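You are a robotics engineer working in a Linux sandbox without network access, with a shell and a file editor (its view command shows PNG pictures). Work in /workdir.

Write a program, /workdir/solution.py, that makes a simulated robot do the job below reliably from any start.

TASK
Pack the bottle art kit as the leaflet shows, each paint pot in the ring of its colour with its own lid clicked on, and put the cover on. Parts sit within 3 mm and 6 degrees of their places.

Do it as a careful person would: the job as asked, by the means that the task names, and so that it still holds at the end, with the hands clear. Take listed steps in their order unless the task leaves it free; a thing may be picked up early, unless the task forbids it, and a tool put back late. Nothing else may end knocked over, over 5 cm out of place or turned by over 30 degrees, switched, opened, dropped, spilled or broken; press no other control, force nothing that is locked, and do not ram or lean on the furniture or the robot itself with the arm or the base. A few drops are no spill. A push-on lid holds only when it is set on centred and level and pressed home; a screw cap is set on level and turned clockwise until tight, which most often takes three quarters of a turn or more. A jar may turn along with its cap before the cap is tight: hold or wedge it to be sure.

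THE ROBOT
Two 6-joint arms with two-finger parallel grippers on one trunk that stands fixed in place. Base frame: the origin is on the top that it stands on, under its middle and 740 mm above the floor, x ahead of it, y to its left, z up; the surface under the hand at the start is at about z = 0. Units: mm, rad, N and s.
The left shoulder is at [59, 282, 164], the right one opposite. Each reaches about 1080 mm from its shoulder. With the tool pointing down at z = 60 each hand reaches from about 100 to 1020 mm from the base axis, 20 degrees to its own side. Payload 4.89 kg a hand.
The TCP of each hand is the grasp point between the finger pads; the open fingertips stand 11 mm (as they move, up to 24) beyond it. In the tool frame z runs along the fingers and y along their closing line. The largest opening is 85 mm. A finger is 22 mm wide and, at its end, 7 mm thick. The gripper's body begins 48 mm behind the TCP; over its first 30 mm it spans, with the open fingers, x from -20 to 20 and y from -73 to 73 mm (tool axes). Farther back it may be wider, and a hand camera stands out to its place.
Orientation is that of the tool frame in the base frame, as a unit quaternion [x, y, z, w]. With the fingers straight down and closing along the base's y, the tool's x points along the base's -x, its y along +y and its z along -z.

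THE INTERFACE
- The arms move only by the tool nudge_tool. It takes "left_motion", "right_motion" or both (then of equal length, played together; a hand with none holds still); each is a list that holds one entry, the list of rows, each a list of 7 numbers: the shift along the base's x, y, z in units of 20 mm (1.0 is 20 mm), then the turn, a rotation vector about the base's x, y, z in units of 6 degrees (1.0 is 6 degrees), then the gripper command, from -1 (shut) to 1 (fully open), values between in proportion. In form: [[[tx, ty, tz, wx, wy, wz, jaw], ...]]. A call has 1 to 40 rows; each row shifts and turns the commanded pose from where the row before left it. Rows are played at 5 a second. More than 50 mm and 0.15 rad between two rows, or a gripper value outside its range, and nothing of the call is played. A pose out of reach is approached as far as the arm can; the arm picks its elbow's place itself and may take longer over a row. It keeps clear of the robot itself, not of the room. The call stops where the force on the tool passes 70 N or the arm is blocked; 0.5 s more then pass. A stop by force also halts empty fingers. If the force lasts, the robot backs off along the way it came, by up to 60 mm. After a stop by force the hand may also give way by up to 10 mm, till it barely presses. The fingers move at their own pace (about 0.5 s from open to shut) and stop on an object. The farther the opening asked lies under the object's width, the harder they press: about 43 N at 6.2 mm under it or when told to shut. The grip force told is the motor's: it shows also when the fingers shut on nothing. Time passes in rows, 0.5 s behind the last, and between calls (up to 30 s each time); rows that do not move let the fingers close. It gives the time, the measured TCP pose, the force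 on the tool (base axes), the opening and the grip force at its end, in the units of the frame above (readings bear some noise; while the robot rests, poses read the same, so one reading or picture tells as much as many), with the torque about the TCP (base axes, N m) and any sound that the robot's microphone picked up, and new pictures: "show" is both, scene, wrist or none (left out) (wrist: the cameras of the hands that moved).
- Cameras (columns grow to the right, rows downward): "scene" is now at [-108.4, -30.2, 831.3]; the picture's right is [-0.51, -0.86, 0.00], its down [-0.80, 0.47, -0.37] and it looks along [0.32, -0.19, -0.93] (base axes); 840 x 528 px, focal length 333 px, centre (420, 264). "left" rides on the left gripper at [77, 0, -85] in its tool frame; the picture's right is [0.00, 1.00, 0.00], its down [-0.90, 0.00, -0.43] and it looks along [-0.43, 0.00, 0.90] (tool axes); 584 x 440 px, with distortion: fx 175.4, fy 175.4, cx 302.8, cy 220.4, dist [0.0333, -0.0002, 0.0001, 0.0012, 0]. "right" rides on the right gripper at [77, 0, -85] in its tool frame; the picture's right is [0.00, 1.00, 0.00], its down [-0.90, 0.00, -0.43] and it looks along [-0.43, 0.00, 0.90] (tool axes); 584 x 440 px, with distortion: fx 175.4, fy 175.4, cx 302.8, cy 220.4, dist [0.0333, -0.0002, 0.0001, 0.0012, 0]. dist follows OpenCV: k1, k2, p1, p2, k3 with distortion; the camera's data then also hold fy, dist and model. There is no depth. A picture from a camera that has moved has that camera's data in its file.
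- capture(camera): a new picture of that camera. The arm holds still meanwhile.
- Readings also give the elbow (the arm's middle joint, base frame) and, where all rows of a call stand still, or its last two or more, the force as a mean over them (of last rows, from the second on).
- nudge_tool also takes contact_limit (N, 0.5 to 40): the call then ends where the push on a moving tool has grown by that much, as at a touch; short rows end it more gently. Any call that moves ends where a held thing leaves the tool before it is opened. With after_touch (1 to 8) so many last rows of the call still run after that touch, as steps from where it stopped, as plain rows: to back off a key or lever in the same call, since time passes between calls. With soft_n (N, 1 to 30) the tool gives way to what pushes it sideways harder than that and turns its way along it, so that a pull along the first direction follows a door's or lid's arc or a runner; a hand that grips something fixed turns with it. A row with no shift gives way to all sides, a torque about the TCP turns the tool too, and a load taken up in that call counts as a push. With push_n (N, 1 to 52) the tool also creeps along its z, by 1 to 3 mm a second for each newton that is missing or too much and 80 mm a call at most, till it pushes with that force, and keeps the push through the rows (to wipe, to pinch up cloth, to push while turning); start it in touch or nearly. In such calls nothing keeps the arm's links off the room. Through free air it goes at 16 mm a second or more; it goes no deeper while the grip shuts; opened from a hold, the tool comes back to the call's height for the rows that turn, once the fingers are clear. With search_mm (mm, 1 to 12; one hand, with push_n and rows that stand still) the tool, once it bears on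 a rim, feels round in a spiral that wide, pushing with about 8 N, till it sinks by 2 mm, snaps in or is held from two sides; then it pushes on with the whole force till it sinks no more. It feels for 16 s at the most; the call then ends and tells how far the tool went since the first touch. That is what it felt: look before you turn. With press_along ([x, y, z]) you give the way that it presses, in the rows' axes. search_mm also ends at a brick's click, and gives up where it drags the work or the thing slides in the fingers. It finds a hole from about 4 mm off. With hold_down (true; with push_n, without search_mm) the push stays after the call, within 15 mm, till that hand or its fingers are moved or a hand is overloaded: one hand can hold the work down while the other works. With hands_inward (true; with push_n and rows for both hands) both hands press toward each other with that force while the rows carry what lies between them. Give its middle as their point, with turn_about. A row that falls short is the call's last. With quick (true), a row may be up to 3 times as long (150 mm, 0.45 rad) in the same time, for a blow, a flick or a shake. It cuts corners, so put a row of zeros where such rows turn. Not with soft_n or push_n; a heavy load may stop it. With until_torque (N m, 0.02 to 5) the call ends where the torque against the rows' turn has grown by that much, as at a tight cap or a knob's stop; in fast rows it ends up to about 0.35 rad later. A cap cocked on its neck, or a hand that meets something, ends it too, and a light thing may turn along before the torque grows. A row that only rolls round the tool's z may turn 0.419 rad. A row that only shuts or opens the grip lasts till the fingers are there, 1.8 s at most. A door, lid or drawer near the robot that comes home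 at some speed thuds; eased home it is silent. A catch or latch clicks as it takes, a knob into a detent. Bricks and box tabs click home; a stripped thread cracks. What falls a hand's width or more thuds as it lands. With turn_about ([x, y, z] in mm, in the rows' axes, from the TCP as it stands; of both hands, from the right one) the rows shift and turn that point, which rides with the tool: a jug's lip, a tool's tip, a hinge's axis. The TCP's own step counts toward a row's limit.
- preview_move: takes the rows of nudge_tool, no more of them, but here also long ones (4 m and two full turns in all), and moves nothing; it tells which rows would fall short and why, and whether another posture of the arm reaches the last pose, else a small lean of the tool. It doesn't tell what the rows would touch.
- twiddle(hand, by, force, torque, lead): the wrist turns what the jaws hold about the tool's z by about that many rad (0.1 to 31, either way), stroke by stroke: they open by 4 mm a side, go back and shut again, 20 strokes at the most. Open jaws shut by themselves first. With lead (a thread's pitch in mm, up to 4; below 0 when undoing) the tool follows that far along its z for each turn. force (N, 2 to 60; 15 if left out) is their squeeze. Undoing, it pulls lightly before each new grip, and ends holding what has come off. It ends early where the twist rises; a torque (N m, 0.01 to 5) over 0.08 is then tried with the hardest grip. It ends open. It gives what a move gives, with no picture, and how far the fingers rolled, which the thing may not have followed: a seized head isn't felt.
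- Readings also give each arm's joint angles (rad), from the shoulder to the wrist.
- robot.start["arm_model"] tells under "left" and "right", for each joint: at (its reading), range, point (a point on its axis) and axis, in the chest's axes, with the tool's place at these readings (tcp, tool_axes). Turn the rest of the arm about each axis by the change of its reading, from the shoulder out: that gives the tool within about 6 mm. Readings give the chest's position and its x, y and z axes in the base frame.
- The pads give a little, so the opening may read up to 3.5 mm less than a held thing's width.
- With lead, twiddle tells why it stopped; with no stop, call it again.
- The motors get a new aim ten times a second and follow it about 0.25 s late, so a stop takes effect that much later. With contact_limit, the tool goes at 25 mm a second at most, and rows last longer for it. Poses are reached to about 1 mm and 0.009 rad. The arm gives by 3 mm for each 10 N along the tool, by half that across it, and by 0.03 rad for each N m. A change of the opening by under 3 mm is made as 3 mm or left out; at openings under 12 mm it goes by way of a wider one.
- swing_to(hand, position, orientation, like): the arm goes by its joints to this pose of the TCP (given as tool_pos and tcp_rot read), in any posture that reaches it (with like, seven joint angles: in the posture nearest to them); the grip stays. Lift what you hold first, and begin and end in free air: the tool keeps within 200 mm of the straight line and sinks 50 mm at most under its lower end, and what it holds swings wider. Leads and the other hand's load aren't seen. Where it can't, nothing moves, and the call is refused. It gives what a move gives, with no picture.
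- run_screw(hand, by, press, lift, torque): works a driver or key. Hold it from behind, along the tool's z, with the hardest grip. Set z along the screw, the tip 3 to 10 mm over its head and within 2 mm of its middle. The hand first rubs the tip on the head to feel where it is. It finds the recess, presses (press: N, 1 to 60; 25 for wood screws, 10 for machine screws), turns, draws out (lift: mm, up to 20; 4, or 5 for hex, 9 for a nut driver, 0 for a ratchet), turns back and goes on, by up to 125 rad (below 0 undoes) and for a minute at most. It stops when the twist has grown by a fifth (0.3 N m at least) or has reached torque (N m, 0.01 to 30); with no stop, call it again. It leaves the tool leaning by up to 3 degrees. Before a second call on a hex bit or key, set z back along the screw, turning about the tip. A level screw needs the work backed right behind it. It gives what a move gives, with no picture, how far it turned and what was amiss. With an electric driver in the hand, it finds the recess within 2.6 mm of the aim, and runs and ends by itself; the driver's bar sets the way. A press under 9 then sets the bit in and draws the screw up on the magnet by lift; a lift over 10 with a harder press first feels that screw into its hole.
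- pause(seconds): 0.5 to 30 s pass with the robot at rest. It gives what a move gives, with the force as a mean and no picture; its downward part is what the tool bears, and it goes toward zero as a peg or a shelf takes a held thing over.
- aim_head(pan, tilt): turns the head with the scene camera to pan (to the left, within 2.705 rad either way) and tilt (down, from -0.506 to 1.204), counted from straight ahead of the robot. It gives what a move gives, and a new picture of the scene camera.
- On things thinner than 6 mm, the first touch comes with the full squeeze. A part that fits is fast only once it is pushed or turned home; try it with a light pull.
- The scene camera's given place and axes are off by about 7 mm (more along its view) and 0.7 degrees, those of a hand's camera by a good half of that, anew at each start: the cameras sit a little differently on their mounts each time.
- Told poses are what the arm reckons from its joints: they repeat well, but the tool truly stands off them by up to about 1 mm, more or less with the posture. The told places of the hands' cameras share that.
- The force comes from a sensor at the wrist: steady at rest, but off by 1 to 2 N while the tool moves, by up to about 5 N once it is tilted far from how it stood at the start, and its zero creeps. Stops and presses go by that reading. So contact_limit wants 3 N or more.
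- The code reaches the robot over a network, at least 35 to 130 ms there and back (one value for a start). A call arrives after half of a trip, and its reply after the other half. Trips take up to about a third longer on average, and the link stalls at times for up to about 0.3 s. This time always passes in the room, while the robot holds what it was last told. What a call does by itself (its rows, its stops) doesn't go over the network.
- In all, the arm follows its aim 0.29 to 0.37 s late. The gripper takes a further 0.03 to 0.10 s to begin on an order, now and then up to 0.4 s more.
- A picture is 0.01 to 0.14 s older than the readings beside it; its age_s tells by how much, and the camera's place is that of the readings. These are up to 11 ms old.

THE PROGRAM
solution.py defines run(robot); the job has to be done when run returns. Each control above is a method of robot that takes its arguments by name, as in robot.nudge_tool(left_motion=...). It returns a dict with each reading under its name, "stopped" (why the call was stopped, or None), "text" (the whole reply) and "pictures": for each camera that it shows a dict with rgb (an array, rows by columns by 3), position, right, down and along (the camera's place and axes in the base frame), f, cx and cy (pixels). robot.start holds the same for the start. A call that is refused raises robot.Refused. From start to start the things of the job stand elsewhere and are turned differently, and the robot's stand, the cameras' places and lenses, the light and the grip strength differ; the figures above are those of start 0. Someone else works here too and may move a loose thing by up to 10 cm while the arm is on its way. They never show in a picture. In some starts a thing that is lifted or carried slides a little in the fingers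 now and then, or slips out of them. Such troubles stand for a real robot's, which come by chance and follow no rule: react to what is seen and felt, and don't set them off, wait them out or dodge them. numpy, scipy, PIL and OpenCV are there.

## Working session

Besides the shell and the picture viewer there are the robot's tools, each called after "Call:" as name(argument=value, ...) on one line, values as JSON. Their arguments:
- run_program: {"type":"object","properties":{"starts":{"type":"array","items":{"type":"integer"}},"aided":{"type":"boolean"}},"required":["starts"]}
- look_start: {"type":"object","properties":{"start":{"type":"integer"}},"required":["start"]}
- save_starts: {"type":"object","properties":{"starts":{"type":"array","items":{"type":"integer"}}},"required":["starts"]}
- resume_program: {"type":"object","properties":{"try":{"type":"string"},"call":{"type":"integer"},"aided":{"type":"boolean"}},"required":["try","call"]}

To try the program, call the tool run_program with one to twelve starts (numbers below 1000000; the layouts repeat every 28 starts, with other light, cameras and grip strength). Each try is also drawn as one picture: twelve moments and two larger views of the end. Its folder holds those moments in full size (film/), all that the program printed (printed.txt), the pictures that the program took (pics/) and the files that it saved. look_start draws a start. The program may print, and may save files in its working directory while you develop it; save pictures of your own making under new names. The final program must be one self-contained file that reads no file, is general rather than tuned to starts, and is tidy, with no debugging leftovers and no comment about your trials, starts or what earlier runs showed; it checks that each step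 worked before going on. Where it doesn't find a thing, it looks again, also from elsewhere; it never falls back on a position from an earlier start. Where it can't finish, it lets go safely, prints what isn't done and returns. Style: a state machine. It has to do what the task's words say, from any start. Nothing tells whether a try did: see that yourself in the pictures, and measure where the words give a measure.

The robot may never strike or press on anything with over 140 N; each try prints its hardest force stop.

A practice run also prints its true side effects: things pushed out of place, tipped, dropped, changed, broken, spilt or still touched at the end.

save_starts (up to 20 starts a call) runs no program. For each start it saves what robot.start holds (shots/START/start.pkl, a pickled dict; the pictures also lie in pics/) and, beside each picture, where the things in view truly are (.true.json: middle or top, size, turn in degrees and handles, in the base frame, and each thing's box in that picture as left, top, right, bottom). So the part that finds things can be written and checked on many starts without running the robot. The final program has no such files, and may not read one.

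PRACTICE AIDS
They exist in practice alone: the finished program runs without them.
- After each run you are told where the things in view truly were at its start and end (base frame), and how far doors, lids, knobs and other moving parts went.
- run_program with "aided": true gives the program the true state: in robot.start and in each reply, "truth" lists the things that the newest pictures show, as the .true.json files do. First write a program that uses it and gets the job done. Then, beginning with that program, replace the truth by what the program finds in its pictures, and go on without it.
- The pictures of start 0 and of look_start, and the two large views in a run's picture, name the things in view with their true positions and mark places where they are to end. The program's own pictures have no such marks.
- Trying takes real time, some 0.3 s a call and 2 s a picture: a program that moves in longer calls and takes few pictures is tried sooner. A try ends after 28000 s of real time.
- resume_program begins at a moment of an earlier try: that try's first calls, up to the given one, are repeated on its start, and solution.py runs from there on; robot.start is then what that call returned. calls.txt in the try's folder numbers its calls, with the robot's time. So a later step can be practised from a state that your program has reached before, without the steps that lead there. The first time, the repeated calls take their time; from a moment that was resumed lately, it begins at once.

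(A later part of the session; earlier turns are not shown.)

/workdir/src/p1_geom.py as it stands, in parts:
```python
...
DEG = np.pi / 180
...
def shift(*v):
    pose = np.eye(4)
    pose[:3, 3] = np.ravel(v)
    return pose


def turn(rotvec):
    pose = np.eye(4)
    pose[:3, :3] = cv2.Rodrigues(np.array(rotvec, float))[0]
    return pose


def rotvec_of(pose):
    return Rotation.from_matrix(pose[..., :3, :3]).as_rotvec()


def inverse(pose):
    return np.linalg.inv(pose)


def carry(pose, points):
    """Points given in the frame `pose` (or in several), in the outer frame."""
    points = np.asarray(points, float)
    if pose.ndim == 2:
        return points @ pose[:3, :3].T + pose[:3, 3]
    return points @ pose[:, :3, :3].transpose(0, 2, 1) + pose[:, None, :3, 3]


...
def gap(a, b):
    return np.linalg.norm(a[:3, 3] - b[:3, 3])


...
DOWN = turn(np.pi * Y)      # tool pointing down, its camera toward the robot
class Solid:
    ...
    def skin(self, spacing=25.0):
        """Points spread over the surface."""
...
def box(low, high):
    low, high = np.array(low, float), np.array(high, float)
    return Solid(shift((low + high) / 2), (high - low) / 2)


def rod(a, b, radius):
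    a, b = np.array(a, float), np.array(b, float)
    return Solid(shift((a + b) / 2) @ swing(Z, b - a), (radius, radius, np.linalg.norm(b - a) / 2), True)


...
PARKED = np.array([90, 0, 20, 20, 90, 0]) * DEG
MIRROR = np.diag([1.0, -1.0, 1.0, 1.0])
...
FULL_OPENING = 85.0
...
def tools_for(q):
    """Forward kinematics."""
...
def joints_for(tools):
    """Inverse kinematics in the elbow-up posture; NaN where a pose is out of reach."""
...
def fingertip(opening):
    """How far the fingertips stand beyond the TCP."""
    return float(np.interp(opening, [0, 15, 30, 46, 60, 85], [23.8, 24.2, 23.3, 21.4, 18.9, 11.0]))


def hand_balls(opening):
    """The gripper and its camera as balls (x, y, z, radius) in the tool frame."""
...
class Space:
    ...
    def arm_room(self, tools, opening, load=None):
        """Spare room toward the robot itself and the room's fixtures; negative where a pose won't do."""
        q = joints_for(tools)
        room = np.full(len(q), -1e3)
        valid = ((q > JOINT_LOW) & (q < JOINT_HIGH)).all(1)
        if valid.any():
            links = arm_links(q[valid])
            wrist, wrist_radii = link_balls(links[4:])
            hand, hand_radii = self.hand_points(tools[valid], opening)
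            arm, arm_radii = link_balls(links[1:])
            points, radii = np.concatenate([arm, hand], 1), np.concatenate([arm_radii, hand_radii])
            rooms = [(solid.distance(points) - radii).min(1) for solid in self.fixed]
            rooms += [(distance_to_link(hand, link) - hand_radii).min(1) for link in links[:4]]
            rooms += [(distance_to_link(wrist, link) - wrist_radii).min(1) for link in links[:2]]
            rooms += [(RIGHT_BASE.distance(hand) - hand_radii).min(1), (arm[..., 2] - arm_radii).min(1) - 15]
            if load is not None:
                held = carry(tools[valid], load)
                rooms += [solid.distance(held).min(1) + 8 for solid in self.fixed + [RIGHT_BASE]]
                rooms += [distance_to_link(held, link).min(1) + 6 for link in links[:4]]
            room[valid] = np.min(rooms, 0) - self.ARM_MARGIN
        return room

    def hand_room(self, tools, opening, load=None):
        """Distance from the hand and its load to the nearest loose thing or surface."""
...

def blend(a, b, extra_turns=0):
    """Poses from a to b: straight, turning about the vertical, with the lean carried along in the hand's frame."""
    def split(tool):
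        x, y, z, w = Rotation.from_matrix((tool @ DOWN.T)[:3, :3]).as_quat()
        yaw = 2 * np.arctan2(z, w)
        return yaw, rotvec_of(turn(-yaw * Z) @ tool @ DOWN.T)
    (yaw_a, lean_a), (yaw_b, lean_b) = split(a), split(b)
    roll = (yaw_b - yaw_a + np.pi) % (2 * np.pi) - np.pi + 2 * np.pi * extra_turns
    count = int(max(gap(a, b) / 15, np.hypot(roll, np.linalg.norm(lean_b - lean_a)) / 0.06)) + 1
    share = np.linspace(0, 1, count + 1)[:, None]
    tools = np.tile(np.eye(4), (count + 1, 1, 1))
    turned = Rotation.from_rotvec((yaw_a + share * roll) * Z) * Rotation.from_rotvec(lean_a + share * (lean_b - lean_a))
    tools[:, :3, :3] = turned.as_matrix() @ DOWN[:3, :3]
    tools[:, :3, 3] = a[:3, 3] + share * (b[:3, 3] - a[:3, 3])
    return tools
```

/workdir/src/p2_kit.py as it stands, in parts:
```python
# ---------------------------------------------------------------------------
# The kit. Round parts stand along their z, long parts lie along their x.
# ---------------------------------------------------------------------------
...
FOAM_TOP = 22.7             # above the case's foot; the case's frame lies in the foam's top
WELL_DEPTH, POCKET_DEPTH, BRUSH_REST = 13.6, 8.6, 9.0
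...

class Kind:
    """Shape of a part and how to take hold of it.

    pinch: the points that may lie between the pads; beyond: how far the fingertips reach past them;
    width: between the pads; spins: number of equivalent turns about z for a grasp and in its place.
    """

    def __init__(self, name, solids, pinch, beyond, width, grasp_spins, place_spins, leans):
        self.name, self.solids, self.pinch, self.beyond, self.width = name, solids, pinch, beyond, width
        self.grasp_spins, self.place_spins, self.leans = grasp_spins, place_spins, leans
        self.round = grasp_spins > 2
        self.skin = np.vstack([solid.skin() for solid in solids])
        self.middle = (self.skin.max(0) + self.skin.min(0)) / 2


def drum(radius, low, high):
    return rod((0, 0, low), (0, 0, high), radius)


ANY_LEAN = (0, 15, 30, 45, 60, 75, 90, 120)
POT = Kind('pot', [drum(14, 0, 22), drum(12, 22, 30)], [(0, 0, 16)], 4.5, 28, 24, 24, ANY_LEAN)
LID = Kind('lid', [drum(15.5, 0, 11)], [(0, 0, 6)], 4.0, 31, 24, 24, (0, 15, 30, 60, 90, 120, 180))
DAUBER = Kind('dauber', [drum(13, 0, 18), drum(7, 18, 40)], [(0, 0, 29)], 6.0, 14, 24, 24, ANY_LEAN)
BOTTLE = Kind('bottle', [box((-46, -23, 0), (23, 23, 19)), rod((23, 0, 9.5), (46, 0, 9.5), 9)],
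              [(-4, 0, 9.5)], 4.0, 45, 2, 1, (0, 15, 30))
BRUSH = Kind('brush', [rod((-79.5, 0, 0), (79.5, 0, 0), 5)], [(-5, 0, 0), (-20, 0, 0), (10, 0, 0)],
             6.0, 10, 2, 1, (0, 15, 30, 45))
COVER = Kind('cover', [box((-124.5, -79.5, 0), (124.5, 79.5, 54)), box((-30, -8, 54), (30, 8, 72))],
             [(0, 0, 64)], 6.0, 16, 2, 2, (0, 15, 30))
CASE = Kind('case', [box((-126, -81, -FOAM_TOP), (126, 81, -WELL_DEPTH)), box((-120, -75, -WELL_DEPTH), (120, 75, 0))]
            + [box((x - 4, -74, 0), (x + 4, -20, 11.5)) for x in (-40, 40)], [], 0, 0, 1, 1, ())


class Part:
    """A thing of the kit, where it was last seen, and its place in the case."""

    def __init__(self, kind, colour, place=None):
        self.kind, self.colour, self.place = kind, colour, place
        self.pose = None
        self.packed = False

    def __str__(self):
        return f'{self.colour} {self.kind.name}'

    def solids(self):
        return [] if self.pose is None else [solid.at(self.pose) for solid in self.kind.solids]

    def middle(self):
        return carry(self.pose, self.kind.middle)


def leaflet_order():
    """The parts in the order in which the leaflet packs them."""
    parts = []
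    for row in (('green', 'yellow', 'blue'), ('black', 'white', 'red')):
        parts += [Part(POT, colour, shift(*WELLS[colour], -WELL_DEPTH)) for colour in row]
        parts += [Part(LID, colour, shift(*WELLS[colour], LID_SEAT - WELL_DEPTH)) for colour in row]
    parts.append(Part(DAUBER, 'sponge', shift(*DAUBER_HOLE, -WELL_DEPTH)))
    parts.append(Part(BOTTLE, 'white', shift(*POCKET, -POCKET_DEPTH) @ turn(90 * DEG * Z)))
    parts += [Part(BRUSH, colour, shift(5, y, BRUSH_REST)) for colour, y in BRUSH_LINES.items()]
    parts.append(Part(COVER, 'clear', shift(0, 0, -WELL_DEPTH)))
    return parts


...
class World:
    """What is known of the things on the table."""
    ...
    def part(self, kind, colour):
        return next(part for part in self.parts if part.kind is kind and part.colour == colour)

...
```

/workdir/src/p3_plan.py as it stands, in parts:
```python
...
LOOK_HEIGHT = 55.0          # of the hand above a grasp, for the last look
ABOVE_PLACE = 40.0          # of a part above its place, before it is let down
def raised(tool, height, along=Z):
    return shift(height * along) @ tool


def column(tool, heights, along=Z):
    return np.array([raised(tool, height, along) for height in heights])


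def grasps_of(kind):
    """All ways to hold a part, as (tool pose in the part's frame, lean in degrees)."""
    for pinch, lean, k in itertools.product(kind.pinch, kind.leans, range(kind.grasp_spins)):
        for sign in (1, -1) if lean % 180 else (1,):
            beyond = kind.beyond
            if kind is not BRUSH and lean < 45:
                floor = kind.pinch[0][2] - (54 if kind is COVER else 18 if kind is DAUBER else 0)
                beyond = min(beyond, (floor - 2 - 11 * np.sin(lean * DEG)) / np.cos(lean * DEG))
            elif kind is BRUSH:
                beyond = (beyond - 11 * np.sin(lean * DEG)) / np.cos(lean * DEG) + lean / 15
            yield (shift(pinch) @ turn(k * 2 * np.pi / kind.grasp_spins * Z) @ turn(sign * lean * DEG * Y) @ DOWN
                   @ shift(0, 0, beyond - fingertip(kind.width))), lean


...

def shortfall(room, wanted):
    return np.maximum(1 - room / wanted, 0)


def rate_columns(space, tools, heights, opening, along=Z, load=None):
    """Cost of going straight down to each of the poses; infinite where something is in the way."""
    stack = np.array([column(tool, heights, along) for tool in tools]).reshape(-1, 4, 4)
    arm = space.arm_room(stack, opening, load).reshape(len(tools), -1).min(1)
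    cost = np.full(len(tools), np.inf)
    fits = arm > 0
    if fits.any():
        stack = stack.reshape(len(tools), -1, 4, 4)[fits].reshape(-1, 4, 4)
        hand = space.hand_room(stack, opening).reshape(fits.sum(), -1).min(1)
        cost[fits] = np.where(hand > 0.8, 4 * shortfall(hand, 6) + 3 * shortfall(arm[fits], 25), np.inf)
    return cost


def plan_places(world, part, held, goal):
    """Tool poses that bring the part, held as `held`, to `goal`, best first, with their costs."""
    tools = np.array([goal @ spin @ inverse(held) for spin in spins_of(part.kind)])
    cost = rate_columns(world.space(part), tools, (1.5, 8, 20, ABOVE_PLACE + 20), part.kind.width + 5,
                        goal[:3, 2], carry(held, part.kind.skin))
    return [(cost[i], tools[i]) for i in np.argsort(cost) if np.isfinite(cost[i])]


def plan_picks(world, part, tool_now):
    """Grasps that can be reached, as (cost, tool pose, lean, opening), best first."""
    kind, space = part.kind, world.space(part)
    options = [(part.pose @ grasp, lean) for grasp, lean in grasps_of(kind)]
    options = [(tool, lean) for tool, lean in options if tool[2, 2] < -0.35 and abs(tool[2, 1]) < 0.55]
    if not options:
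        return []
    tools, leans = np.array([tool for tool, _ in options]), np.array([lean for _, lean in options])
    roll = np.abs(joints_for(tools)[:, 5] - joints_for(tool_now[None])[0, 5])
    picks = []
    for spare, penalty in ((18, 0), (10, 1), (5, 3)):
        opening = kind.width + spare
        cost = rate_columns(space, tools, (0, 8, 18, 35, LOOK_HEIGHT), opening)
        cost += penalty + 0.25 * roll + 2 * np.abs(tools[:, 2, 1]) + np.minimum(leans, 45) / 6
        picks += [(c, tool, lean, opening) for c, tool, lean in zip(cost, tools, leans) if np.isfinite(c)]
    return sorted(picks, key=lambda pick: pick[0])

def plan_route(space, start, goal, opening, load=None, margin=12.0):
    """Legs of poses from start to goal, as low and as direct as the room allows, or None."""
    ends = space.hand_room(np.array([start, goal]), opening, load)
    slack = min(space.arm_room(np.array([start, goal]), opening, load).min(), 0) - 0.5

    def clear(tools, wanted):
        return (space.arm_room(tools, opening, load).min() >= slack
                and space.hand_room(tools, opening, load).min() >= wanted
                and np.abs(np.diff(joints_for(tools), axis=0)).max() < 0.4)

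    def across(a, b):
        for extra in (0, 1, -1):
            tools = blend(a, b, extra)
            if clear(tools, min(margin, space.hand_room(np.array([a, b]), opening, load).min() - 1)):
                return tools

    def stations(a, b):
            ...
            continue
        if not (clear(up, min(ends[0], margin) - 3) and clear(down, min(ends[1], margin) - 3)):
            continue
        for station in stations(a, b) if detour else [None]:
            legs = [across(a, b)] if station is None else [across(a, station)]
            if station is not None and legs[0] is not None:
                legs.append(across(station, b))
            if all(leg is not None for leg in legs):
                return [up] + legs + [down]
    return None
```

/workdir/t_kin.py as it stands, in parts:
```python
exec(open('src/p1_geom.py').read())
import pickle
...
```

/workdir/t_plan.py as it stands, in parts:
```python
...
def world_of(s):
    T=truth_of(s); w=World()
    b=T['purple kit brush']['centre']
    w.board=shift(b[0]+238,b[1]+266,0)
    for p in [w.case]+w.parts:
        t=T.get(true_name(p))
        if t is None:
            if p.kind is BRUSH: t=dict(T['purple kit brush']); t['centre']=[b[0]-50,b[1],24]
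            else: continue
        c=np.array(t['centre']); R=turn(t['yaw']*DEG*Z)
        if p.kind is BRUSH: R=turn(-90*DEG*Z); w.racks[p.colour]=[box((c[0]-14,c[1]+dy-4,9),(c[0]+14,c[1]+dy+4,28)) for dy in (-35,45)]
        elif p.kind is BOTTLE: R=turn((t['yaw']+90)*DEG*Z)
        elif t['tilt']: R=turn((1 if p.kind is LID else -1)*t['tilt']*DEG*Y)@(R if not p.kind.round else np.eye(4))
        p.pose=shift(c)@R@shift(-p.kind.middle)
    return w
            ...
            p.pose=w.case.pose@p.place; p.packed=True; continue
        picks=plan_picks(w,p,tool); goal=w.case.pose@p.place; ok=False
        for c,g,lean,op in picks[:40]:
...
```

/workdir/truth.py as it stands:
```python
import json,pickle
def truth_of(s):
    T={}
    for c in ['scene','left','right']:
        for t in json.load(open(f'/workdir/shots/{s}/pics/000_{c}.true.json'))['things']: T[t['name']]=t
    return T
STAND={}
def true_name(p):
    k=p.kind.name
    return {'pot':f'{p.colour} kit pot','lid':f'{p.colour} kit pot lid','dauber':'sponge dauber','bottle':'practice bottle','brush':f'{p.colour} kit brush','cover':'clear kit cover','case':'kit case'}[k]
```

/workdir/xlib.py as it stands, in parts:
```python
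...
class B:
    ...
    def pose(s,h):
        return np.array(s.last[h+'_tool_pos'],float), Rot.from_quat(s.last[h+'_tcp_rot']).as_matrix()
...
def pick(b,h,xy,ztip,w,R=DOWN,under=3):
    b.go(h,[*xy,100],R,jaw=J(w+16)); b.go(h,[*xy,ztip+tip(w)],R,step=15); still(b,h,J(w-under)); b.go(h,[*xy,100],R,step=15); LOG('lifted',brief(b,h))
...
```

```bash
cd /workdir && python3 - <<'E'
import re
s=open('src/p2_kit.py').read()
a=s.index('class Kind:'); b=s.index('class Part:')
s=s[:a]+'''class Kind:
    """Shape of a part and how to take hold of it.

    pinch: points that may lie between the pads; beyond: how far the fingertips reach past them;
    leans: angles between the fingers and the part's z, the best first; spins: turns about z that
    leave the part's place the same; drop: how far it may slide into its place by itself.
    """

    def __init__(self, name, solids, width=0.0, pinch=(), beyond=0.0, leans=(), spins=24, drop=0.0):
        self.name, self.solids, self.width, self.drop = name, solids, width, drop
        self.round = spins > 2
        self.spins = [turn(k * 2 * np.pi / spins * Z) for k in range(spins)]
        self.skin = np.vstack([solid.skin() for solid in solids])
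        self.middle = (self.skin.max(0) + self.skin.min(0)) / 2
        self.grasps, self.grasp_costs = [], []
        for point, lean, sign, less in itertools.product(pinch, leans, (1, -1), (0, 2.5)):
            if sign > 0 or lean % 180:
                for spin in self.spins if self.round else (np.eye(4), turn(np.pi * Z)):
                    self.grasps.append(shift(point) @ spin @ turn(sign * lean * DEG * Y) @ DOWN
                                       @ shift(0, 0, beyond - less - fingertip(width)))
                    self.grasp_costs.append(min(abs(lean - leans[0]), 45) / 6 + 1.6 * less + (point != pinch[0]))
        self.grasps, self.grasp_costs = np.array(self.grasps), np.array(self.grasp_costs)


def drum(radius, low, high):
    return rod((0, 0, low), (0, 0, high), radius)


ANY_LEAN = (0, 15, 30, 45, 60, 75, 90, 120)
POT = Kind('pot', [drum(14, 0, 22), drum(12, 22, 30)], 28, [(0, 0, 16)], 4.5, ANY_LEAN, drop=7)
LID = Kind('lid', [drum(15.5, 0, 11)], 31, [(0, 0, 6)], 3.8, (0, 12, 60, 90, 120, 180), drop=1)
DAUBER = Kind('dauber', [drum(13, 0, 18), drum(7, 18, 40)], 14, [(0, 0, 30)], 7, ANY_LEAN, drop=2)
BRUSH = Kind('brush', [drum(5, -79.5, 79.5)], 10, [(0, 0, -5), (0, 0, -20), (0, 0, 10)], 6, (90, 75, 105, 60, 120), drop=3.5)
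BOTTLE = Kind('bottle', [box((-46, -23, 0), (23, 23, 19)), rod((23, 0, 9.5), (46, 0, 9.5), 9)],
              45, [(-4, 0, 9.5)], 4, (0, 15), spins=1, drop=7)
COVER = Kind('cover', [box((-124.5, -79.5, 0), (124.5, 79.5, 54)), box((-30, -8, 54), (30, 8, 72))],
             16, [(0, 0, 64)], 6, (0, 12), spins=2, drop=1)
CASE = Kind('case', [box((-126, -81, -FOAM_TOP), (126, 81, -WELL_DEPTH)), box((-120, -75, -WELL_DEPTH), (120, 75, 0))]
            + [box((x - 4, -74, 0), (x + 4, -20, 11.5)) for x in (-40, 40)], spins=1)


'''+s[b:]
s=s.replace("shift(5, y, BRUSH_REST))","shift(5, y, BRUSH_REST) @ turn(90 * DEG * Y))")
s=s.replace("# The kit. Round parts stand along their z, long parts lie along their x.","# The kit. Round parts have their axis along their z, the others lie along their x.")
open('src/p2_kit.py','w').write(s)
s=open('src/p3_plan.py').read()
a=s.index('def grasps_of'); b=s.index('def plan_route')
s=s[:a]+'''def shortfall(room, wanted):
    return np.maximum(1 - room / wanted, 0)


def rate_columns(space, tools, alongs, heights, opening, load=None):
    """Cost of going straight in to each of the poses; infinite where something is in the way."""
    stack = np.repeat(tools[:, None], len(heights), 1)
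    stack[..., :3, 3] += np.array(heights)[:, None] * np.broadcast_to(alongs, (len(tools), 3))[:, None]
    cost = np.full(len(tools), np.inf)
    fits = np.flatnonzero(space.hand_room(stack[:, 0], opening) > 1)
    if len(fits):
        stack = stack[fits].reshape(-1, 4, 4)
        arm = space.arm_room(stack, opening, load).reshape(len(fits), -1).min(1)
        hand = space.hand_room(stack, opening).reshape(len(fits), -1)[:, 1:].min(1)
        cost[fits] = np.where((hand > 1) & (arm > 0), 5 * shortfall(hand, 6) + 3 * shortfall(arm, 25), np.inf)
    return cost


def hand_lean(tools):
    return np.arccos(np.clip(-tools[:, 2, 2], -1, 1)) / DEG


def plan_places(world, part, held, goal, surface):
    """Ways to bring the part, held as `held`, to `goal` in the frame `surface`, best first.

    Each is (cost, tool pose with the part in its place, height above that at which to let go).
    """
    kind, up = part.kind, surface[:3, 2]
    tools = np.array([surface @ goal @ spin @ inverse(held) for spin in kind.spins])
    opening = kind.width + 5
    lowest = carry(inverse(surface) @ tools, hand_balls(opening)[:, :3])[..., 2].min(1)
    drops = np.maximum(1.6 - lowest, 0)
    usable = drops <= kind.drop
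    if not usable.any():
        return []
    tools, drops = tools[usable], drops[usable]
    releases = np.array([raised(tool, drop, up) for tool, drop in zip(tools, drops)])
    cost = rate_columns(world.space(part), releases, up, (0, 4.5, 18, ABOVE_PLACE + 15), opening, carry(held, kind.skin))
    cost += drops / 3 + hand_lean(tools) / 15
    return [(cost[i], tools[i], drops[i]) for i in np.argsort(cost) if np.isfinite(cost[i])]


class Pick:
    def __init__(self, cost, grasp, tool, along, opening):
        self.cost, self.grasp, self.tool, self.along, self.opening = cost, grasp, tool, along, opening


def plan_picks(world, part, tool_now):
    """The grasps that can be reached, best first."""
    kind, space = part.kind, world.space(part)
    tools = part.pose @ kind.grasps
    keep = (hand_lean(tools) < 70) & (np.abs(tools[:, 2, 1]) < 0.6) & np.isfinite(joints_for(tools)).all(1)
    tools, grasps = tools[keep], kind.grasps[keep]
    if not keep.any():
        return []
    roll = np.abs(joints_for(tools)[:, 5] - joints_for(tool_now[None])[0, 5])
    base = kind.grasp_costs[keep] + 0.25 * roll + 5 * np.abs(tools[:, 2, 1])
    picks = []
    for spare, penalty in ((18, 0), (10, 1.5), (6, 3)):
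        if len([pick for pick in picks if pick.cost < penalty + 2]) > 3:
            break
        for alongs, extra in ((-tools[:, :3, 2], 0), (np.tile(Z, (len(tools), 1)), 0.5)):
            cost = base + penalty + extra + rate_columns(space, tools, alongs, (0, 4.5, 18, 35, LOOK_HEIGHT), kind.width + spare)
            picks += [Pick(cost[i], grasps[i], tools[i], alongs[i], kind.width + spare) for i in np.flatnonzero(np.isfinite(cost))]
    return sorted(picks, key=lambda pick: pick.cost)


'''+s[b:]
s=s.replace('''def column(tool, heights, along=Z):
    return np.array([raised(tool, height, along) for height in heights])


''','')
open('src/p3_plan.py','w').write(s)
s=open('src/p1_geom.py').read()
s=s.replace("radii = np.concatenate([arm, hand], 1), np.concatenate([arm_radii, hand_radii])","radii = np.concatenate([arm, hand], 1), np.concatenate([arm_radii, hand_radii - 6])")
open('src/p1_geom.py','w').write(s)
s=open('t_plan.py').read()
s=s.replace("R=turn(-90*DEG*Z); w.racks","R=turn(-90*DEG*Z)@turn(90*DEG*Y); w.racks").replace("w.board=shift(b[0]+238","w.board=shift(b[0]+235.5")
a=s.index("        picks=plan_picks")
s=s[:a]+'''        picks=plan_picks(w,p,tool); ok=False; seen=set()
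        for k in picks:
            held=inverse(k.grasp)
            key=tuple(np.round(held[:3,2:4].ravel(),1))
            if key in seen: continue
            seen.add(key)
            pl=plan_places(w,p,held,p.place,w.case.pose)
            if pl:
                r1=plan_route(w.space(),tool,raised(k.tool,LOOK_HEIGHT,k.along),k.opening)
                r2=plan_route(w.space(p),raised(k.tool,30,k.along),raised(pl[0][1],ABOVE_PLACE,w.case.pose[:3,2]),p.kind.width,carry(held,p.kind.skin))
                if r1 is None or r2 is None or k.cost+pl[0][0]>7: out.append(f"{p.colour[:3]}{p.kind.name[0]} l{hand_lean(k.tool[None])[0]:.0f}/{hand_lean(pl[0][1][None])[0]:.0f} o{k.opening-p.kind.width} c{k.cost:.0f}/{pl[0][0]:.0f}"+(' R1' if r1 is None else '')+(' R2' if r2 is None else ''))
                tool=raised(pl[0][1],50); ok=True; break
        if not ok: out.append(f'{p}: FAIL {len(picks)}')
        p.pose=w.case.pose@p.place; p.packed=True
    print(s,f'{time.time()-t0:.0f}s',' | '.join(out),flush=True)
'''
open('t_plan.py','w').write(s)
E
export OMP_NUM_THREADS=1 OPENBLAS_NUM_THREADS=1; (timeout 560 python3 t_plan.py "range(0,14)" > a.txt 2>&1 &  timeout 560 python3 t_plan.py "range(14,28)" > b.txt 2>&1; wait); cat a.txt b.txt | cut -c1-300; python3 -c "
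from truth import *
print([ (truth_of(s)['purple kit brush']['yaw'],truth_of(s)['purple kit brush']['tilt']) for s in range(8)], truth_of(0)['purple kit brush'])"
```

```text
0 13s 
1 12s purb l21/16 o18 c5/4 | clear cover: FAIL 24
2 12s purple brush: FAIL 0
3 13s 
4 15s yelp l15/15 o18 c4/3
5 12s yell l17/12 o18 c10/1
6 17s purple brush: FAIL 0
7 13s 
8 12s 
9 13s 
10 13s blul l18/12 o18 c10/1
11 13s red pot: FAIL 160
12 15s 
13 16s redl l19/12 o18 c5/1 R1
14 16s 
15 12s 
16 12s 
17 14s yelp l15/15 o18 c4/3
18 11s white pot: FAIL 88
19 26s blue lid: FAIL 0 | whip l60/30 o18 c12/4 R1 | red pot: FAIL 192
20 12s red pot: FAIL 184
21 12s 
22 21s white pot: FAIL 184
23 22s yelp l15/11 o18 c5/3
24 13s 
25 14s yelp l15/15 o18 c5/3
26 12s 
27 12s yelp l15/15 o18 c5/3
[(-90.0, 9), (-90.0, 9), (-90.0, 9), (-90.0, 9), (-90.0, 9), (-90.0, 9), (-91.0, 9), (-90.0, 9)] {'name': 'purple kit brush', 'centre': [272.0, -448.0, 24.0], 'size': [159.0, 10.0, 10.0], 'yaw': -90.0, 'tilt': 9, 'foot_top_z': [18.0, 30.0]}
```

```bash
cd /workdir && cat > t2.py <<'E'
exec(open('t_plan.py').read().split("if __name__")[0])
for s,k,c in [(2,BRUSH,'purple'),(6,BRUSH,'purple'),(19,LID,'blue')]:
    w=world_of(s); p=w.part(k,c); sp=w.space(p)
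    tools=p.pose@k.grasps; keep=(hand_lean(tools)<70)&(np.abs(tools[:,2,1])<0.75); tools=tools[keep]
    h=sp.hand_room(tools,k.width+6); a=sp.arm_room(tools,k.width+6); al=sp.arm_room(MIRROR@tools@MIRROR,k.width+6); q=joints_for(tools)
    o=np.argsort(-np.minimum(h,a))[:5]
    print(s,[(round(h[i],1),round(a[i],1),tools[i,:3,2].round(2).tolist(),(q[i,[0,5]]/DEG).round().tolist()) for i in o], 'best h',h.max())
    print('   ', [(round(h[i],1),round(a[i],1),tools[i,:3,2].round(2).tolist(),(q[i,[0,5]]/DEG).round().tolist()) for i in np.argsort(-h)[:4]])
E
python3 t2.py | sed 's/np.float64//g'
```

```text
2 [((-5.7), (3.2), [-0.0, 0.26, -0.97], [-49.0, 40.0]), ((-5.7), (0.2), [-0.0, 0.26, -0.97], [-52.0, 37.0]), ((-5.7), (8.0), [-0.0, 0.26, -0.97], [-46.0, 43.0]), ((-5.7), (20.1), [-0.0, 0.26, -0.97], [-49.0, -140.0]), ((-5.7), (12.3), [0.0, -0.26, -0.97], [-7.0, 83.0])] best h 5.395490907570424
    [((5.4), (-1000.0), [0.26, 0.0, -0.97], [-47.0, -136.0]), ((5.4), (-1000.0), [0.26, -0.0, -0.97], [-47.0, 44.0]), ((5.3), (-1000.0), [0.26, -0.0, -0.97], [-55.0, 35.0]), ((5.3), (-1000.0), [0.26, 0.0, -0.97], [-55.0, -145.0])]
6 [((-0.5), (15.4), [0.22, -0.5, -0.84], [28.0, -57.0]), ((-0.5), (15.4), [0.22, -0.5, -0.84], [28.0, 123.0]), ((-2.2), (13.3), [0.22, -0.5, -0.84], [28.0, 123.0]), ((-2.2), (13.3), [0.22, -0.5, -0.84], [28.0, -57.0]), ((-3.0), (11.6), [-0.0, -0.26, -0.97], [-1.0, -91.0])] best h 7.5367298483046525
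    [((7.5), (-1000.0), [0.26, -0.0, -0.97], [-45.0, 46.0]), ((7.5), (-1000.0), [0.26, -0.0, -0.97], [-22.0, 69.0]), ((7.5), (-1000.0), [0.26, -0.0, -0.97], [-32.0, 59.0]), ((7.5), (-1000.0), [0.26, 0.0, -0.97], [-45.0, -134.0])]
19 [((0.5), (-2.8), [0.2, -0.04, -0.98], [42.0, 52.0]), ((-0.0), (-2.9), [0.2, -0.04, -0.98], [42.0, 52.0]), ((0.5), (-3.0), [0.2, -0.04, -0.98], [42.0, -128.0]), ((0.2), (-3.5), [0.0, -0.0, -1.0], [39.0, 49.0]), ((-3.6), (-0.2), [-0.12, 0.17, -0.98], [34.0, 89.0])] best h 2.5610395369035426
    [((2.6), (-4.5), [0.21, 0.02, -0.98], [42.0, -144.0]), ((2.6), (-4.5), [0.21, 0.02, -0.98], [42.0, 36.0]), ((2.4), (-14.8), [-0.21, -0.02, -0.98], [37.0, -149.0]), ((2.4), (-14.8), [-0.21, -0.02, -0.98], [37.0, 31.0])]
```

```bash
cd /workdir && python3 - <<'E'
s=open('src/p1_geom.py').read()
s=s.replace('def blend(a, b, extra_turns=0):','def blend(a, b, extra_turns=0, step=15.0, turn_step=0.06):')
s=s.replace("    count = int(max(gap(a, b) / 15, np.hypot(roll, np.linalg.norm(lean_b - lean_a)) / 0.06)) + 1","    count = int(max(gap(a, b) / step, np.hypot(roll, np.linalg.norm(lean_b - lean_a)) / turn_step)) + 1")
open('src/p1_geom.py','w').write(s)
s=open('src/p3_plan.py').read()
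s=s.replace('"""Legs of poses from start to goal, as low and as direct as the room allows, or None."""','"""Legs (end pose, extra turns) from start to goal, as low and direct as the room allows, or None."""')
s=s.replace("                return tools\n","                return b, extra\n").replace("return [up] + legs + [down]","return [(a, 0)] + legs + [(goal, 0)]")
open('src/p3_plan.py','w').write(s)
E
cat > src/p4_arm.py <<'E'


# ---------------------------------------------------------------------------
# Moving the arms
# ---------------------------------------------------------------------------
class Trouble(Exception):
    """A step did not work out; the state machine decides how to go on."""


class Arm:
    """The right arm, which does the work, and the parking of the left one."""

    def __init__(self, robot):
        self.robot, self.reading = robot, robot.start
        self.opening = FULL_OPENING

    def pose(self, side='right'):
        rotvec = Rotation.from_quat(self.reading[f'{side}_tcp_rot']).as_rotvec()
        return shift(self.reading[f'{side}_tool_pos']) @ turn(rotvec)

    @property
    def width(self):
        return self.reading['right_gripper_width']

    @property
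    def force(self):
        return np.array(self.reading['right_ft_force'])

    def play(self, tools, side='right', **options):
        """Goes through the poses, one a row, and tells whether the call was stopped."""
        jaw = 2 * (self.opening if side == 'right' else FULL_OPENING) / FULL_OPENING - 1
        steps = np.diff(tools[:, :3, 3], axis=0) / 20
        turns = rotvec_of(tools[1:] @ inverse(tools[:-1])) / (6 * DEG)
        rows = np.column_stack([steps, turns, np.full(len(steps), jaw)]).tolist()
        for first in range(0, len(rows), 40):
            self.reading = self.robot.nudge_tool(**{f'{side}_motion': [rows[first:first + 40]]}, **options)
            if self.reading['stopped']:
                return True
        return False

    def follow(self, legs, step=40.0):
        tools = [self.pose()]
        for end, extra_turns in legs:
            if gap(tools[-1], end) > 0.3 or np.linalg.norm(rotvec_of(end @ inverse(tools[-1]))) > 0.003:
                tools += list(blend(tools[-1], end, extra_turns, step, 0.14))[int(len(tools) == 1):]
        if len(tools) > 1 and (self.play(np.array(tools)) or gap(self.pose(), legs[-1][0]) > 4):
            raise Trouble('the arm was held up on its way')

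    def park_left(self):
        """Draws the left arm back and folds it upright, out of the right one's way."""
        start = self.pose('left')
        drawn = shift(430 - start[0, 3], 0, 0) @ start
        first = joints_for((MIRROR @ drawn @ MIRROR)[None])[0]
        upright = np.r_[first[0], PARKED[1:5], first[5]]
        joints = np.vstack([np.linspace(first, upright, 18), np.linspace(upright, PARKED, 18)[1:]])
        tools = np.concatenate([blend(start, drawn, step=40), MIRROR @ tools_for(joints) @ MIRROR])
        if self.play(tools, 'left') or gap(self.pose('left'), tools[-1]) > 40:
            raise Trouble('the left arm could not be parked')
E
cat > dev_rec.py <<'E'


# ---- development only
import pickle as _pk, time as _tm
def LOG(*a):
    with open('log.txt','a') as f: print(*[np.round(x,2).tolist() if isinstance(x,(np.ndarray,np.floating,float)) else x for x in a],file=f)
class Recorder:
    def __init__(s,robot):
        s._r=robot; s.start=robot.start; s.Refused=robot.Refused; s.n=0; s.clock=0
        _pk.dump(('start',{},robot.start),open('rec.pkl','wb'))
    def __getattr__(s,name):
        f=getattr(s._r,name)
        def call(**kw):
            r=f(**kw); s.n+=1; s.clock=r.get('clock',s.clock)
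            with open('rec.pkl','ab') as o: _pk.dump((name,kw,r),o)
            return r
        return call
E
cat > build.py <<'E'
import sys,glob,re
# build.py final | dev [body]
mode=sys.argv[1]
src=''.join(open(f).read() for f in sorted(glob.glob('/workdir/src/p*.py')))
if mode=='final':
    src=''.join(l for l in src.splitlines(True) if not l.rstrip().endswith('#DBG'))
else:
    src+=open('/workdir/dev_rec.py').read()
    src+=open(sys.argv[2]).read() if len(sys.argv)>2 else '\n_run=run\ndef run(robot):\n    global REC\n    REC=Recorder(robot)\n    _run(REC)\n'
open('/workdir/solution.py','w').write(src)
E
cat > b_survey.py <<'E'

def run(robot):
    t0=_tm.time()
    robot=Recorder(robot); arm=Arm(robot); w=World()
    def go(T):
        legs=plan_route(w.space(),arm.pose(),T,arm.opening)
        if legs is None: LOG('no route',T[:3,3],w.space().arm_room(np.array([arm.pose(),T]),85)); return False
        try: arm.follow(legs)
        except Trouble as e: LOG(e,T[:3,3],arm.pose()[:3,3],arm.reading['text'][-300:]); return False
        return True
    V=[(390,-480),(390,-270),(390,-60),(390,130),(390,300),(250,280),(110,220),(110,60),(250,100),(250,-150),(110,-130),(250,-400)]
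    truth={}
    for i,(x,y) in enumerate(V):
        if go(shift(x+77,y,170)@DOWN):
            r=robot.capture(camera='right')
            for t in r['truth']: truth[t['name']]=t
        if i==0:
            arm.park_left(); LOG('left',arm.reading['left_joint angles'],arm.reading['clock'])
    c=truth['kit case']; C=shift(c['centre'])@turn(c['yaw']*DEG*Z)
    mid=carry(C,(-40,25,0))
    T0=shift(max(mid[0],150),max(mid[1],-180),125)@DOWN; q=joints_for(T0[None])
    for a in (-120,-40,40,120):
        qq=q.copy(); qq[0,5]=a*DEG; T=tools_for(qq)[0]
        if go(T): robot.capture(camera='right')
    for d in (-50,50):
        if go(T@shift(0,d,0)): robot.capture(camera='right')
    LOG('clock',arm.reading['clock'],'real',t0,_tm.time())
E
python3 build.py dev b_survey.py
```

```text
(no output)
```

Call:
run_program(starts=[0,1,19,8], aided=true)

```text
start 0: the program ran to its end; ended at 51 s after 37 calls; force stops 0; side effects: none; picture: runs/011_start0/film.png
truly, at the start (base frame, mm): kit case middle [230.0, -128.0, 26.0], turned -1.0 degrees; blue kit pot middle [280.0, 193.0, 24.0], turned 5.0 degrees; yellow kit pot middle [108.0, 4.0, 15.0], turned 123.0 degrees; green kit pot middle [279.0, 107.0, 24.0], turned -107.0 degrees; red kit pot middle [132.0, 116.0, 15.0], turned 90.0 degrees; white kit pot middle [186.0, 101.0, 24.0], turned 95.0 degrees; black kit pot middle [263.0, 34.0, 24.0], turned -178.0 degrees; practice bottle middle [399.0, 56.0, 19.0], turned 33.0 degrees; sponge dauber middle [452.0, -242.0, 29.0], turned 178.0 degrees; orange kit brush middle [222.0, -448.0, 24.0], turned -90.0 degrees; purple kit brush middle [272.0, -448.0, 24.0], turned -90.0 degrees; clear kit cover middle [417.0, -458.0, 45.0],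 turned -90.0 degrees; blue kit pot lid middle [448.0, 233.0, 14.0], turned 64.0 degrees; yellow kit pot lid middle [380.0, 238.0, 14.0], turned -60.0 degrees; green kit pot lid middle [421.0, 152.0, 14.0], turned -24.0 degrees; red kit pot lid middle [483.0, 81.0, 14.0], turned -14.0 degrees
truly, at the end (base frame, mm): kit case middle [230.0, -128.0, 26.0], turned -1.0 degrees; blue kit pot middle [280.0, 193.0, 24.0], turned 5.0 degrees; yellow kit pot middle [108.0, 4.0, 15.0], turned 123.0 degrees; green kit pot middle [279.0, 107.0, 24.0], turned -107.0 degrees; red kit pot middle [132.0, 116.0, 15.0], turned 90.0 degrees; white kit pot middle [186.0, 101.0, 24.0], turned 95.0 degrees; black kit pot middle [263.0, 34.0, 24.0], turned -178.0 degrees; practice bottle middle [399.0, 56.0, 19.0], turned 33.0 degrees; sponge dauber middle [452.0, -242.0, 29.0], turned 178.0 degrees; orange kit brush middle [222.0, -448.0, 24.0], turned -90.0 degrees; purple kit brush middle [272.0, -448.0, 24.0], turned -90.0 degrees; clear kit cover middle [417.0, -458.0, 45.0], turned -90.0 degrees; blue kit pot lid middle [448.0, 233.0, 14.0], turned 64.0 degrees; yellow kit pot lid middle [380.0, 238.0, 14.0], turned -60.0 degrees; green kit pot lid middle [421.0, 152.0, 14.0], turned -24.0 degrees; red kit pot lid middle [483.0, 81.0, 14.0], turned -14.0 degrees

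start 1: the program ran to its end; ended at 52 s after 37 calls; force stops 0; side effects: none; picture: runs/011_start1/film.png
truly, at the start (base frame, mm): kit case middle [155.0, -31.0, 25.0], turned -89.0 degrees; blue kit pot middle [259.0, 256.0, 24.0], turned 55.0 degrees; yellow kit pot middle [179.0, 126.0, 24.0], turned -7.0 degrees; green kit pot middle [241.0, 152.0, 24.0], turned -30.0 degrees; red kit pot middle [38.0, 123.0, 15.0], turned -99.0 degrees; white kit pot middle [190.0, 306.0, 24.0], turned -4.0 degrees; black kit pot middle [287.0, 112.0, 24.0], turned -90.0 degrees; practice bottle middle [450.0, 20.0, 19.0], turned -11.0 degrees; sponge dauber middle [426.0, -162.0, 29.0], turned 94.0 degrees; orange kit brush middle [222.0, -347.0, 24.0], turned -90.0 degrees; purple kit brush middle [272.0, -347.0, 24.0], turned -90.0 degrees; clear kit cover middle [417.0, -358.0, 45.0], turned -90.0 degrees; blue kit pot lid middle [445.0, 211.0, 14.0], turned 53.0 degrees; yellow kit pot lid middle [451.0, 336.0, 14.0], turned -90.0 degrees; green kit pot lid middle [500.0, 266.0, 14.0], turned 77.0 degrees; red kit pot lid middle [466.0, -68.0, 14.0], turned -66.0 degrees
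truly, at the end (base frame, mm): kit case middle [155.0, -31.0, 25.0], turned -89.0 degrees; blue kit pot middle [259.0, 256.0, 24.0], turned 55.0 degrees; yellow kit pot middle [179.0, 126.0, 24.0], turned -7.0 degrees; green kit pot middle [241.0, 152.0, 24.0], turned -30.0 degrees; red kit pot middle [38.0, 123.0, 15.0], turned -99.0 degrees; white kit pot middle [190.0, 306.0, 24.0], turned -4.0 degrees; black kit pot middle [287.0, 112.0, 24.0], turned -90.0 degrees; practice bottle middle [450.0, 20.0, 19.0], turned -11.0 degrees; sponge dauber middle [426.0, -162.0, 29.0], turned 94.0 degrees; orange kit brush middle [222.0, -347.0, 24.0], turned -90.0 degrees; purple kit brush middle [272.0, -347.0, 24.0], turned -90.0 degrees; clear kit cover middle [417.0, -358.0, 45.0], turned -90.0 degrees; blue kit pot lid middle [445.0, 211.0, 14.0], turned 53.0 degrees; yellow kit pot lid middle [451.0, 336.0, 14.0], turned -90.0 degrees; green kit pot lid middle [500.0, 266.0, 14.0], turned 77.0 degrees; red kit pot lid middle [466.0, -68.0, 14.0], turned -66.0 degrees

start 19: the program ran to its end; ended at 49 s after 37 calls; force stops 0; side effects: none; picture: runs/011_start19/film.png
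truly, at the start (base frame, mm): kit case middle [207.0, -123.0, 26.0], turned 177.0 degrees; blue kit pot middle [241.0, 70.0, 24.0], turned -67.0 degrees; yellow kit pot middle [217.0, 211.0, 24.0], turned 37.0 degrees; green kit pot middle [269.0, 148.0, 24.0], turned -48.0 degrees; red kit pot middle [135.0, 136.0, 14.0], turned 90.0 degrees; white kit pot middle [139.0, 201.0, 14.0], turned 90.0 degrees; black kit pot middle [309.0, 34.0, 24.0], turned -112.0 degrees; practice bottle middle [441.0, -101.0, 19.0], turned -59.0 degrees; sponge dauber middle [471.0, -171.0, 29.0], turned -176.0 degrees; orange kit brush middle [222.0, -398.0, 24.0], turned -90.0 degrees; purple kit brush middle [272.0, -398.0, 24.0], turned -90.0 degrees; clear kit cover middle [417.0, -408.0, 45.0], turned -90.0 degrees; blue kit pot lid middle [523.0, 125.0, 5.0], turned 80.0 degrees; yellow kit pot lid middle [467.0, 59.0, 14.0], turned -168.0 degrees; green kit pot lid middle [492.0, 206.0, 14.0], turned -157.0 degrees; red kit pot lid middle [400.0, 16.0, 14.0], turned -173.0 degrees
truly, at the end (base frame, mm): kit case middle [207.0, -123.0, 26.0], turned 177.0 degrees; blue kit pot middle [241.0, 70.0, 24.0], turned -67.0 degrees; yellow kit pot middle [217.0, 211.0, 24.0], turned 37.0 degrees; green kit pot middle [269.0, 148.0, 24.0], turned -48.0 degrees; red kit pot middle [135.0, 136.0, 14.0], turned 90.0 degrees; white kit pot middle [139.0, 201.0, 14.0], turned 90.0 degrees; black kit pot middle [309.0, 34.0, 24.0], turned -112.0 degrees; practice bottle middle [441.0, -101.0, 19.0], turned -59.0 degrees; sponge dauber middle [471.0, -171.0, 29.0], turned -176.0 degrees; orange kit brush middle [222.0, -398.0, 24.0], turned -90.0 degrees; purple kit brush middle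 [272.0, -398.0, 24.0], turned -90.0 degrees; clear kit cover middle [417.0, -408.0, 45.0], turned -90.0 degrees; blue kit pot lid middle [523.0, 125.0, 5.0], turned 80.0 degrees; yellow kit pot lid middle [467.0, 59.0, 14.0], turned -168.0 degrees; green kit pot lid middle [492.0, 206.0, 14.0], turned -157.0 degrees; red kit pot lid middle [400.0, 16.0, 14.0], turned -173.0 degrees

start 8: the program ran to its end; ended at 49 s after 37 calls; force stops 0; side effects: none; picture: runs/011_start8/film.png
truly, at the start (base frame, mm): kit case middle [262.0, 22.0, 26.0], turned -90.0 degrees; blue kit pot middle [302.0, 277.0, 24.0], turned 150.0 degrees; yellow kit pot middle [53.0, 264.0, 15.0], turned 18.0 degrees; green kit pot middle [108.0, 113.0, 15.0], turned 40.0 degrees; red kit pot middle [1.0, 179.0, 15.0], turned 77.0 degrees; black kit pot middle [238.0, 327.0, 24.0], turned -115.0 degrees; practice bottle middle [444.0, 71.0, 19.0], turned -149.0 degrees; sponge dauber middle [381.0, -75.0, 29.0], turned -80.0 degrees; orange kit brush middle [222.0, -248.0, 24.0], turned -90.0 degrees; purple kit brush middle [272.0, -248.0, 24.0], turned -90.0 degrees; clear kit cover middle [494.0, -316.0, 45.0], turned 8.0 degrees; blue kit pot lid middle [363.0, 314.0, 14.0], turned 82.0 degrees; yellow kit pot lid middle [500.0, 349.0, 14.0], turned 167.0 degrees; green kit pot lid middle [427.0, 155.0, 14.0], turned 14.0 degrees; red kit pot lid middle [436.0, 352.0, 14.0], turned 83.0 degrees; white kit pot lid middle [422.0, 277.0, 14.0], turned -90.0 degrees
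truly, at the end (base frame, mm): kit case middle [262.0, 22.0, 26.0], turned -90.0 degrees; blue kit pot middle [302.0, 277.0, 24.0], turned 150.0 degrees; yellow kit pot middle [53.0, 264.0, 15.0], turned 18.0 degrees; green kit pot middle [108.0, 113.0, 15.0], turned 40.0 degrees; red kit pot middle [1.0, 179.0, 15.0], turned 77.0 degrees; white kit pot middle [190.0, 290.0, 24.0], turned -81.0 degrees; black kit pot middle [238.0, 327.0, 24.0], turned -115.0 degrees; practice bottle middle [444.0, 71.0, 19.0], turned -149.0 degrees; sponge dauber middle [381.0, -75.0, 29.0], turned -80.0 degrees; orange kit brush middle [222.0, -248.0, 24.0], turned -90.0 degrees; purple kit brush middle [272.0, -248.0, 24.0], turned -90.0 degrees; clear kit cover middle [494.0, -316.0, 45.0], turned 8.0 degrees; blue kit pot lid middle [363.0, 314.0, 14.0], turned 82.0 degrees; yellow kit pot lid middle [500.0, 349.0, 14.0], turned 167.0 degrees; green kit pot lid middle [427.0, 155.0, 14.0], turned 14.0 degrees; red kit pot lid middle [436.0, 352.0, 14.0], turned 83.0 degrees
```

```bash
cd /workdir; tail -n 20 runs/01[0-3]*/log.txt | cut -c1-400; ls runs/010*
```

```text
==> runs/011_start0/log.txt <==
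left [1.569, 0.003, 0.0, 0.346, 0.344, 1.573, 0.0] 11.4
clock 51.2 real 1798587882.28 1798587921.49

==> runs/011_start1/log.txt <==
left [1.574, 0.0, 0.0, 0.349, 0.347, 1.574, 0.005] 11.6
clock 51.5 real 1798587882.23 1798587921.68

==> runs/011_start19/log.txt <==
left [1.574, 0.005, 0.0, 0.34, 0.342, 1.571, 0.002] 11.1
clock 49.3 real 1798587882.22 1798587919.95

==> runs/011_start8/log.txt <==
left [1.574, -0.002, 0.0, 0.353, 0.351, 1.574, 0.005] 11.7
clock 49.1 real 1798587882.24 1798587921.23ls: cannot access 'runs/010*': No such file or directory
```

```bash
cd /workdir; df -h . | tail -1; du -sh runs/011_start0; cat > rec.py <<'E'
import pickle,cv2,numpy as np,sys,glob
def load(run):
    out=[]
    with open(glob.glob(f'/workdir/runs/{run}/rec.pkl')[0],'rb') as f:
        while True:
            try: out.append(pickle.load(f))
            except EOFError: return out
def shots(R):
    """(picture, reading, reply, call index)"""
    out=[]; last=R[0][2]
    for i,(n,kw,r) in enumerate(R[1:],1):
        if 'right_tool_pos' in r: last=r
        if r.get('pictures') and 'right' in r['pictures']: out.append((r['pictures']['right'],last,r,i))
    return out
def sheet(ims,cols,out='/workdir/pics/a.png'):
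    ims=list(ims)
    while len(ims)%cols: ims.append(ims[0]*0)
    cv2.imwrite(out,np.vstack([np.hstack(ims[i:i+cols]) for i in range(0,len(ims),cols)]))
if __name__=='__main__':
    S=shots(load(sys.argv[1])); ims=[]; rows=int(sys.argv[3]) if len(sys.argv)>3 else 300
    for i in eval(sys.argv[2]):
        im=S[i][0]['rgb'][:rows,:,::-1].copy(); cv2.putText(im,f'{i} c{S[i][3]}',(5,rows-8),0,.6,(0,0,255),2); ims.append(im)
    sheet(ims,3)
E
python3 rec.py 011_start19 "range(15)" 290
```

```text
/dev/vda        252G  1.8G   80G   3% /
27M	runs/011_start0
```

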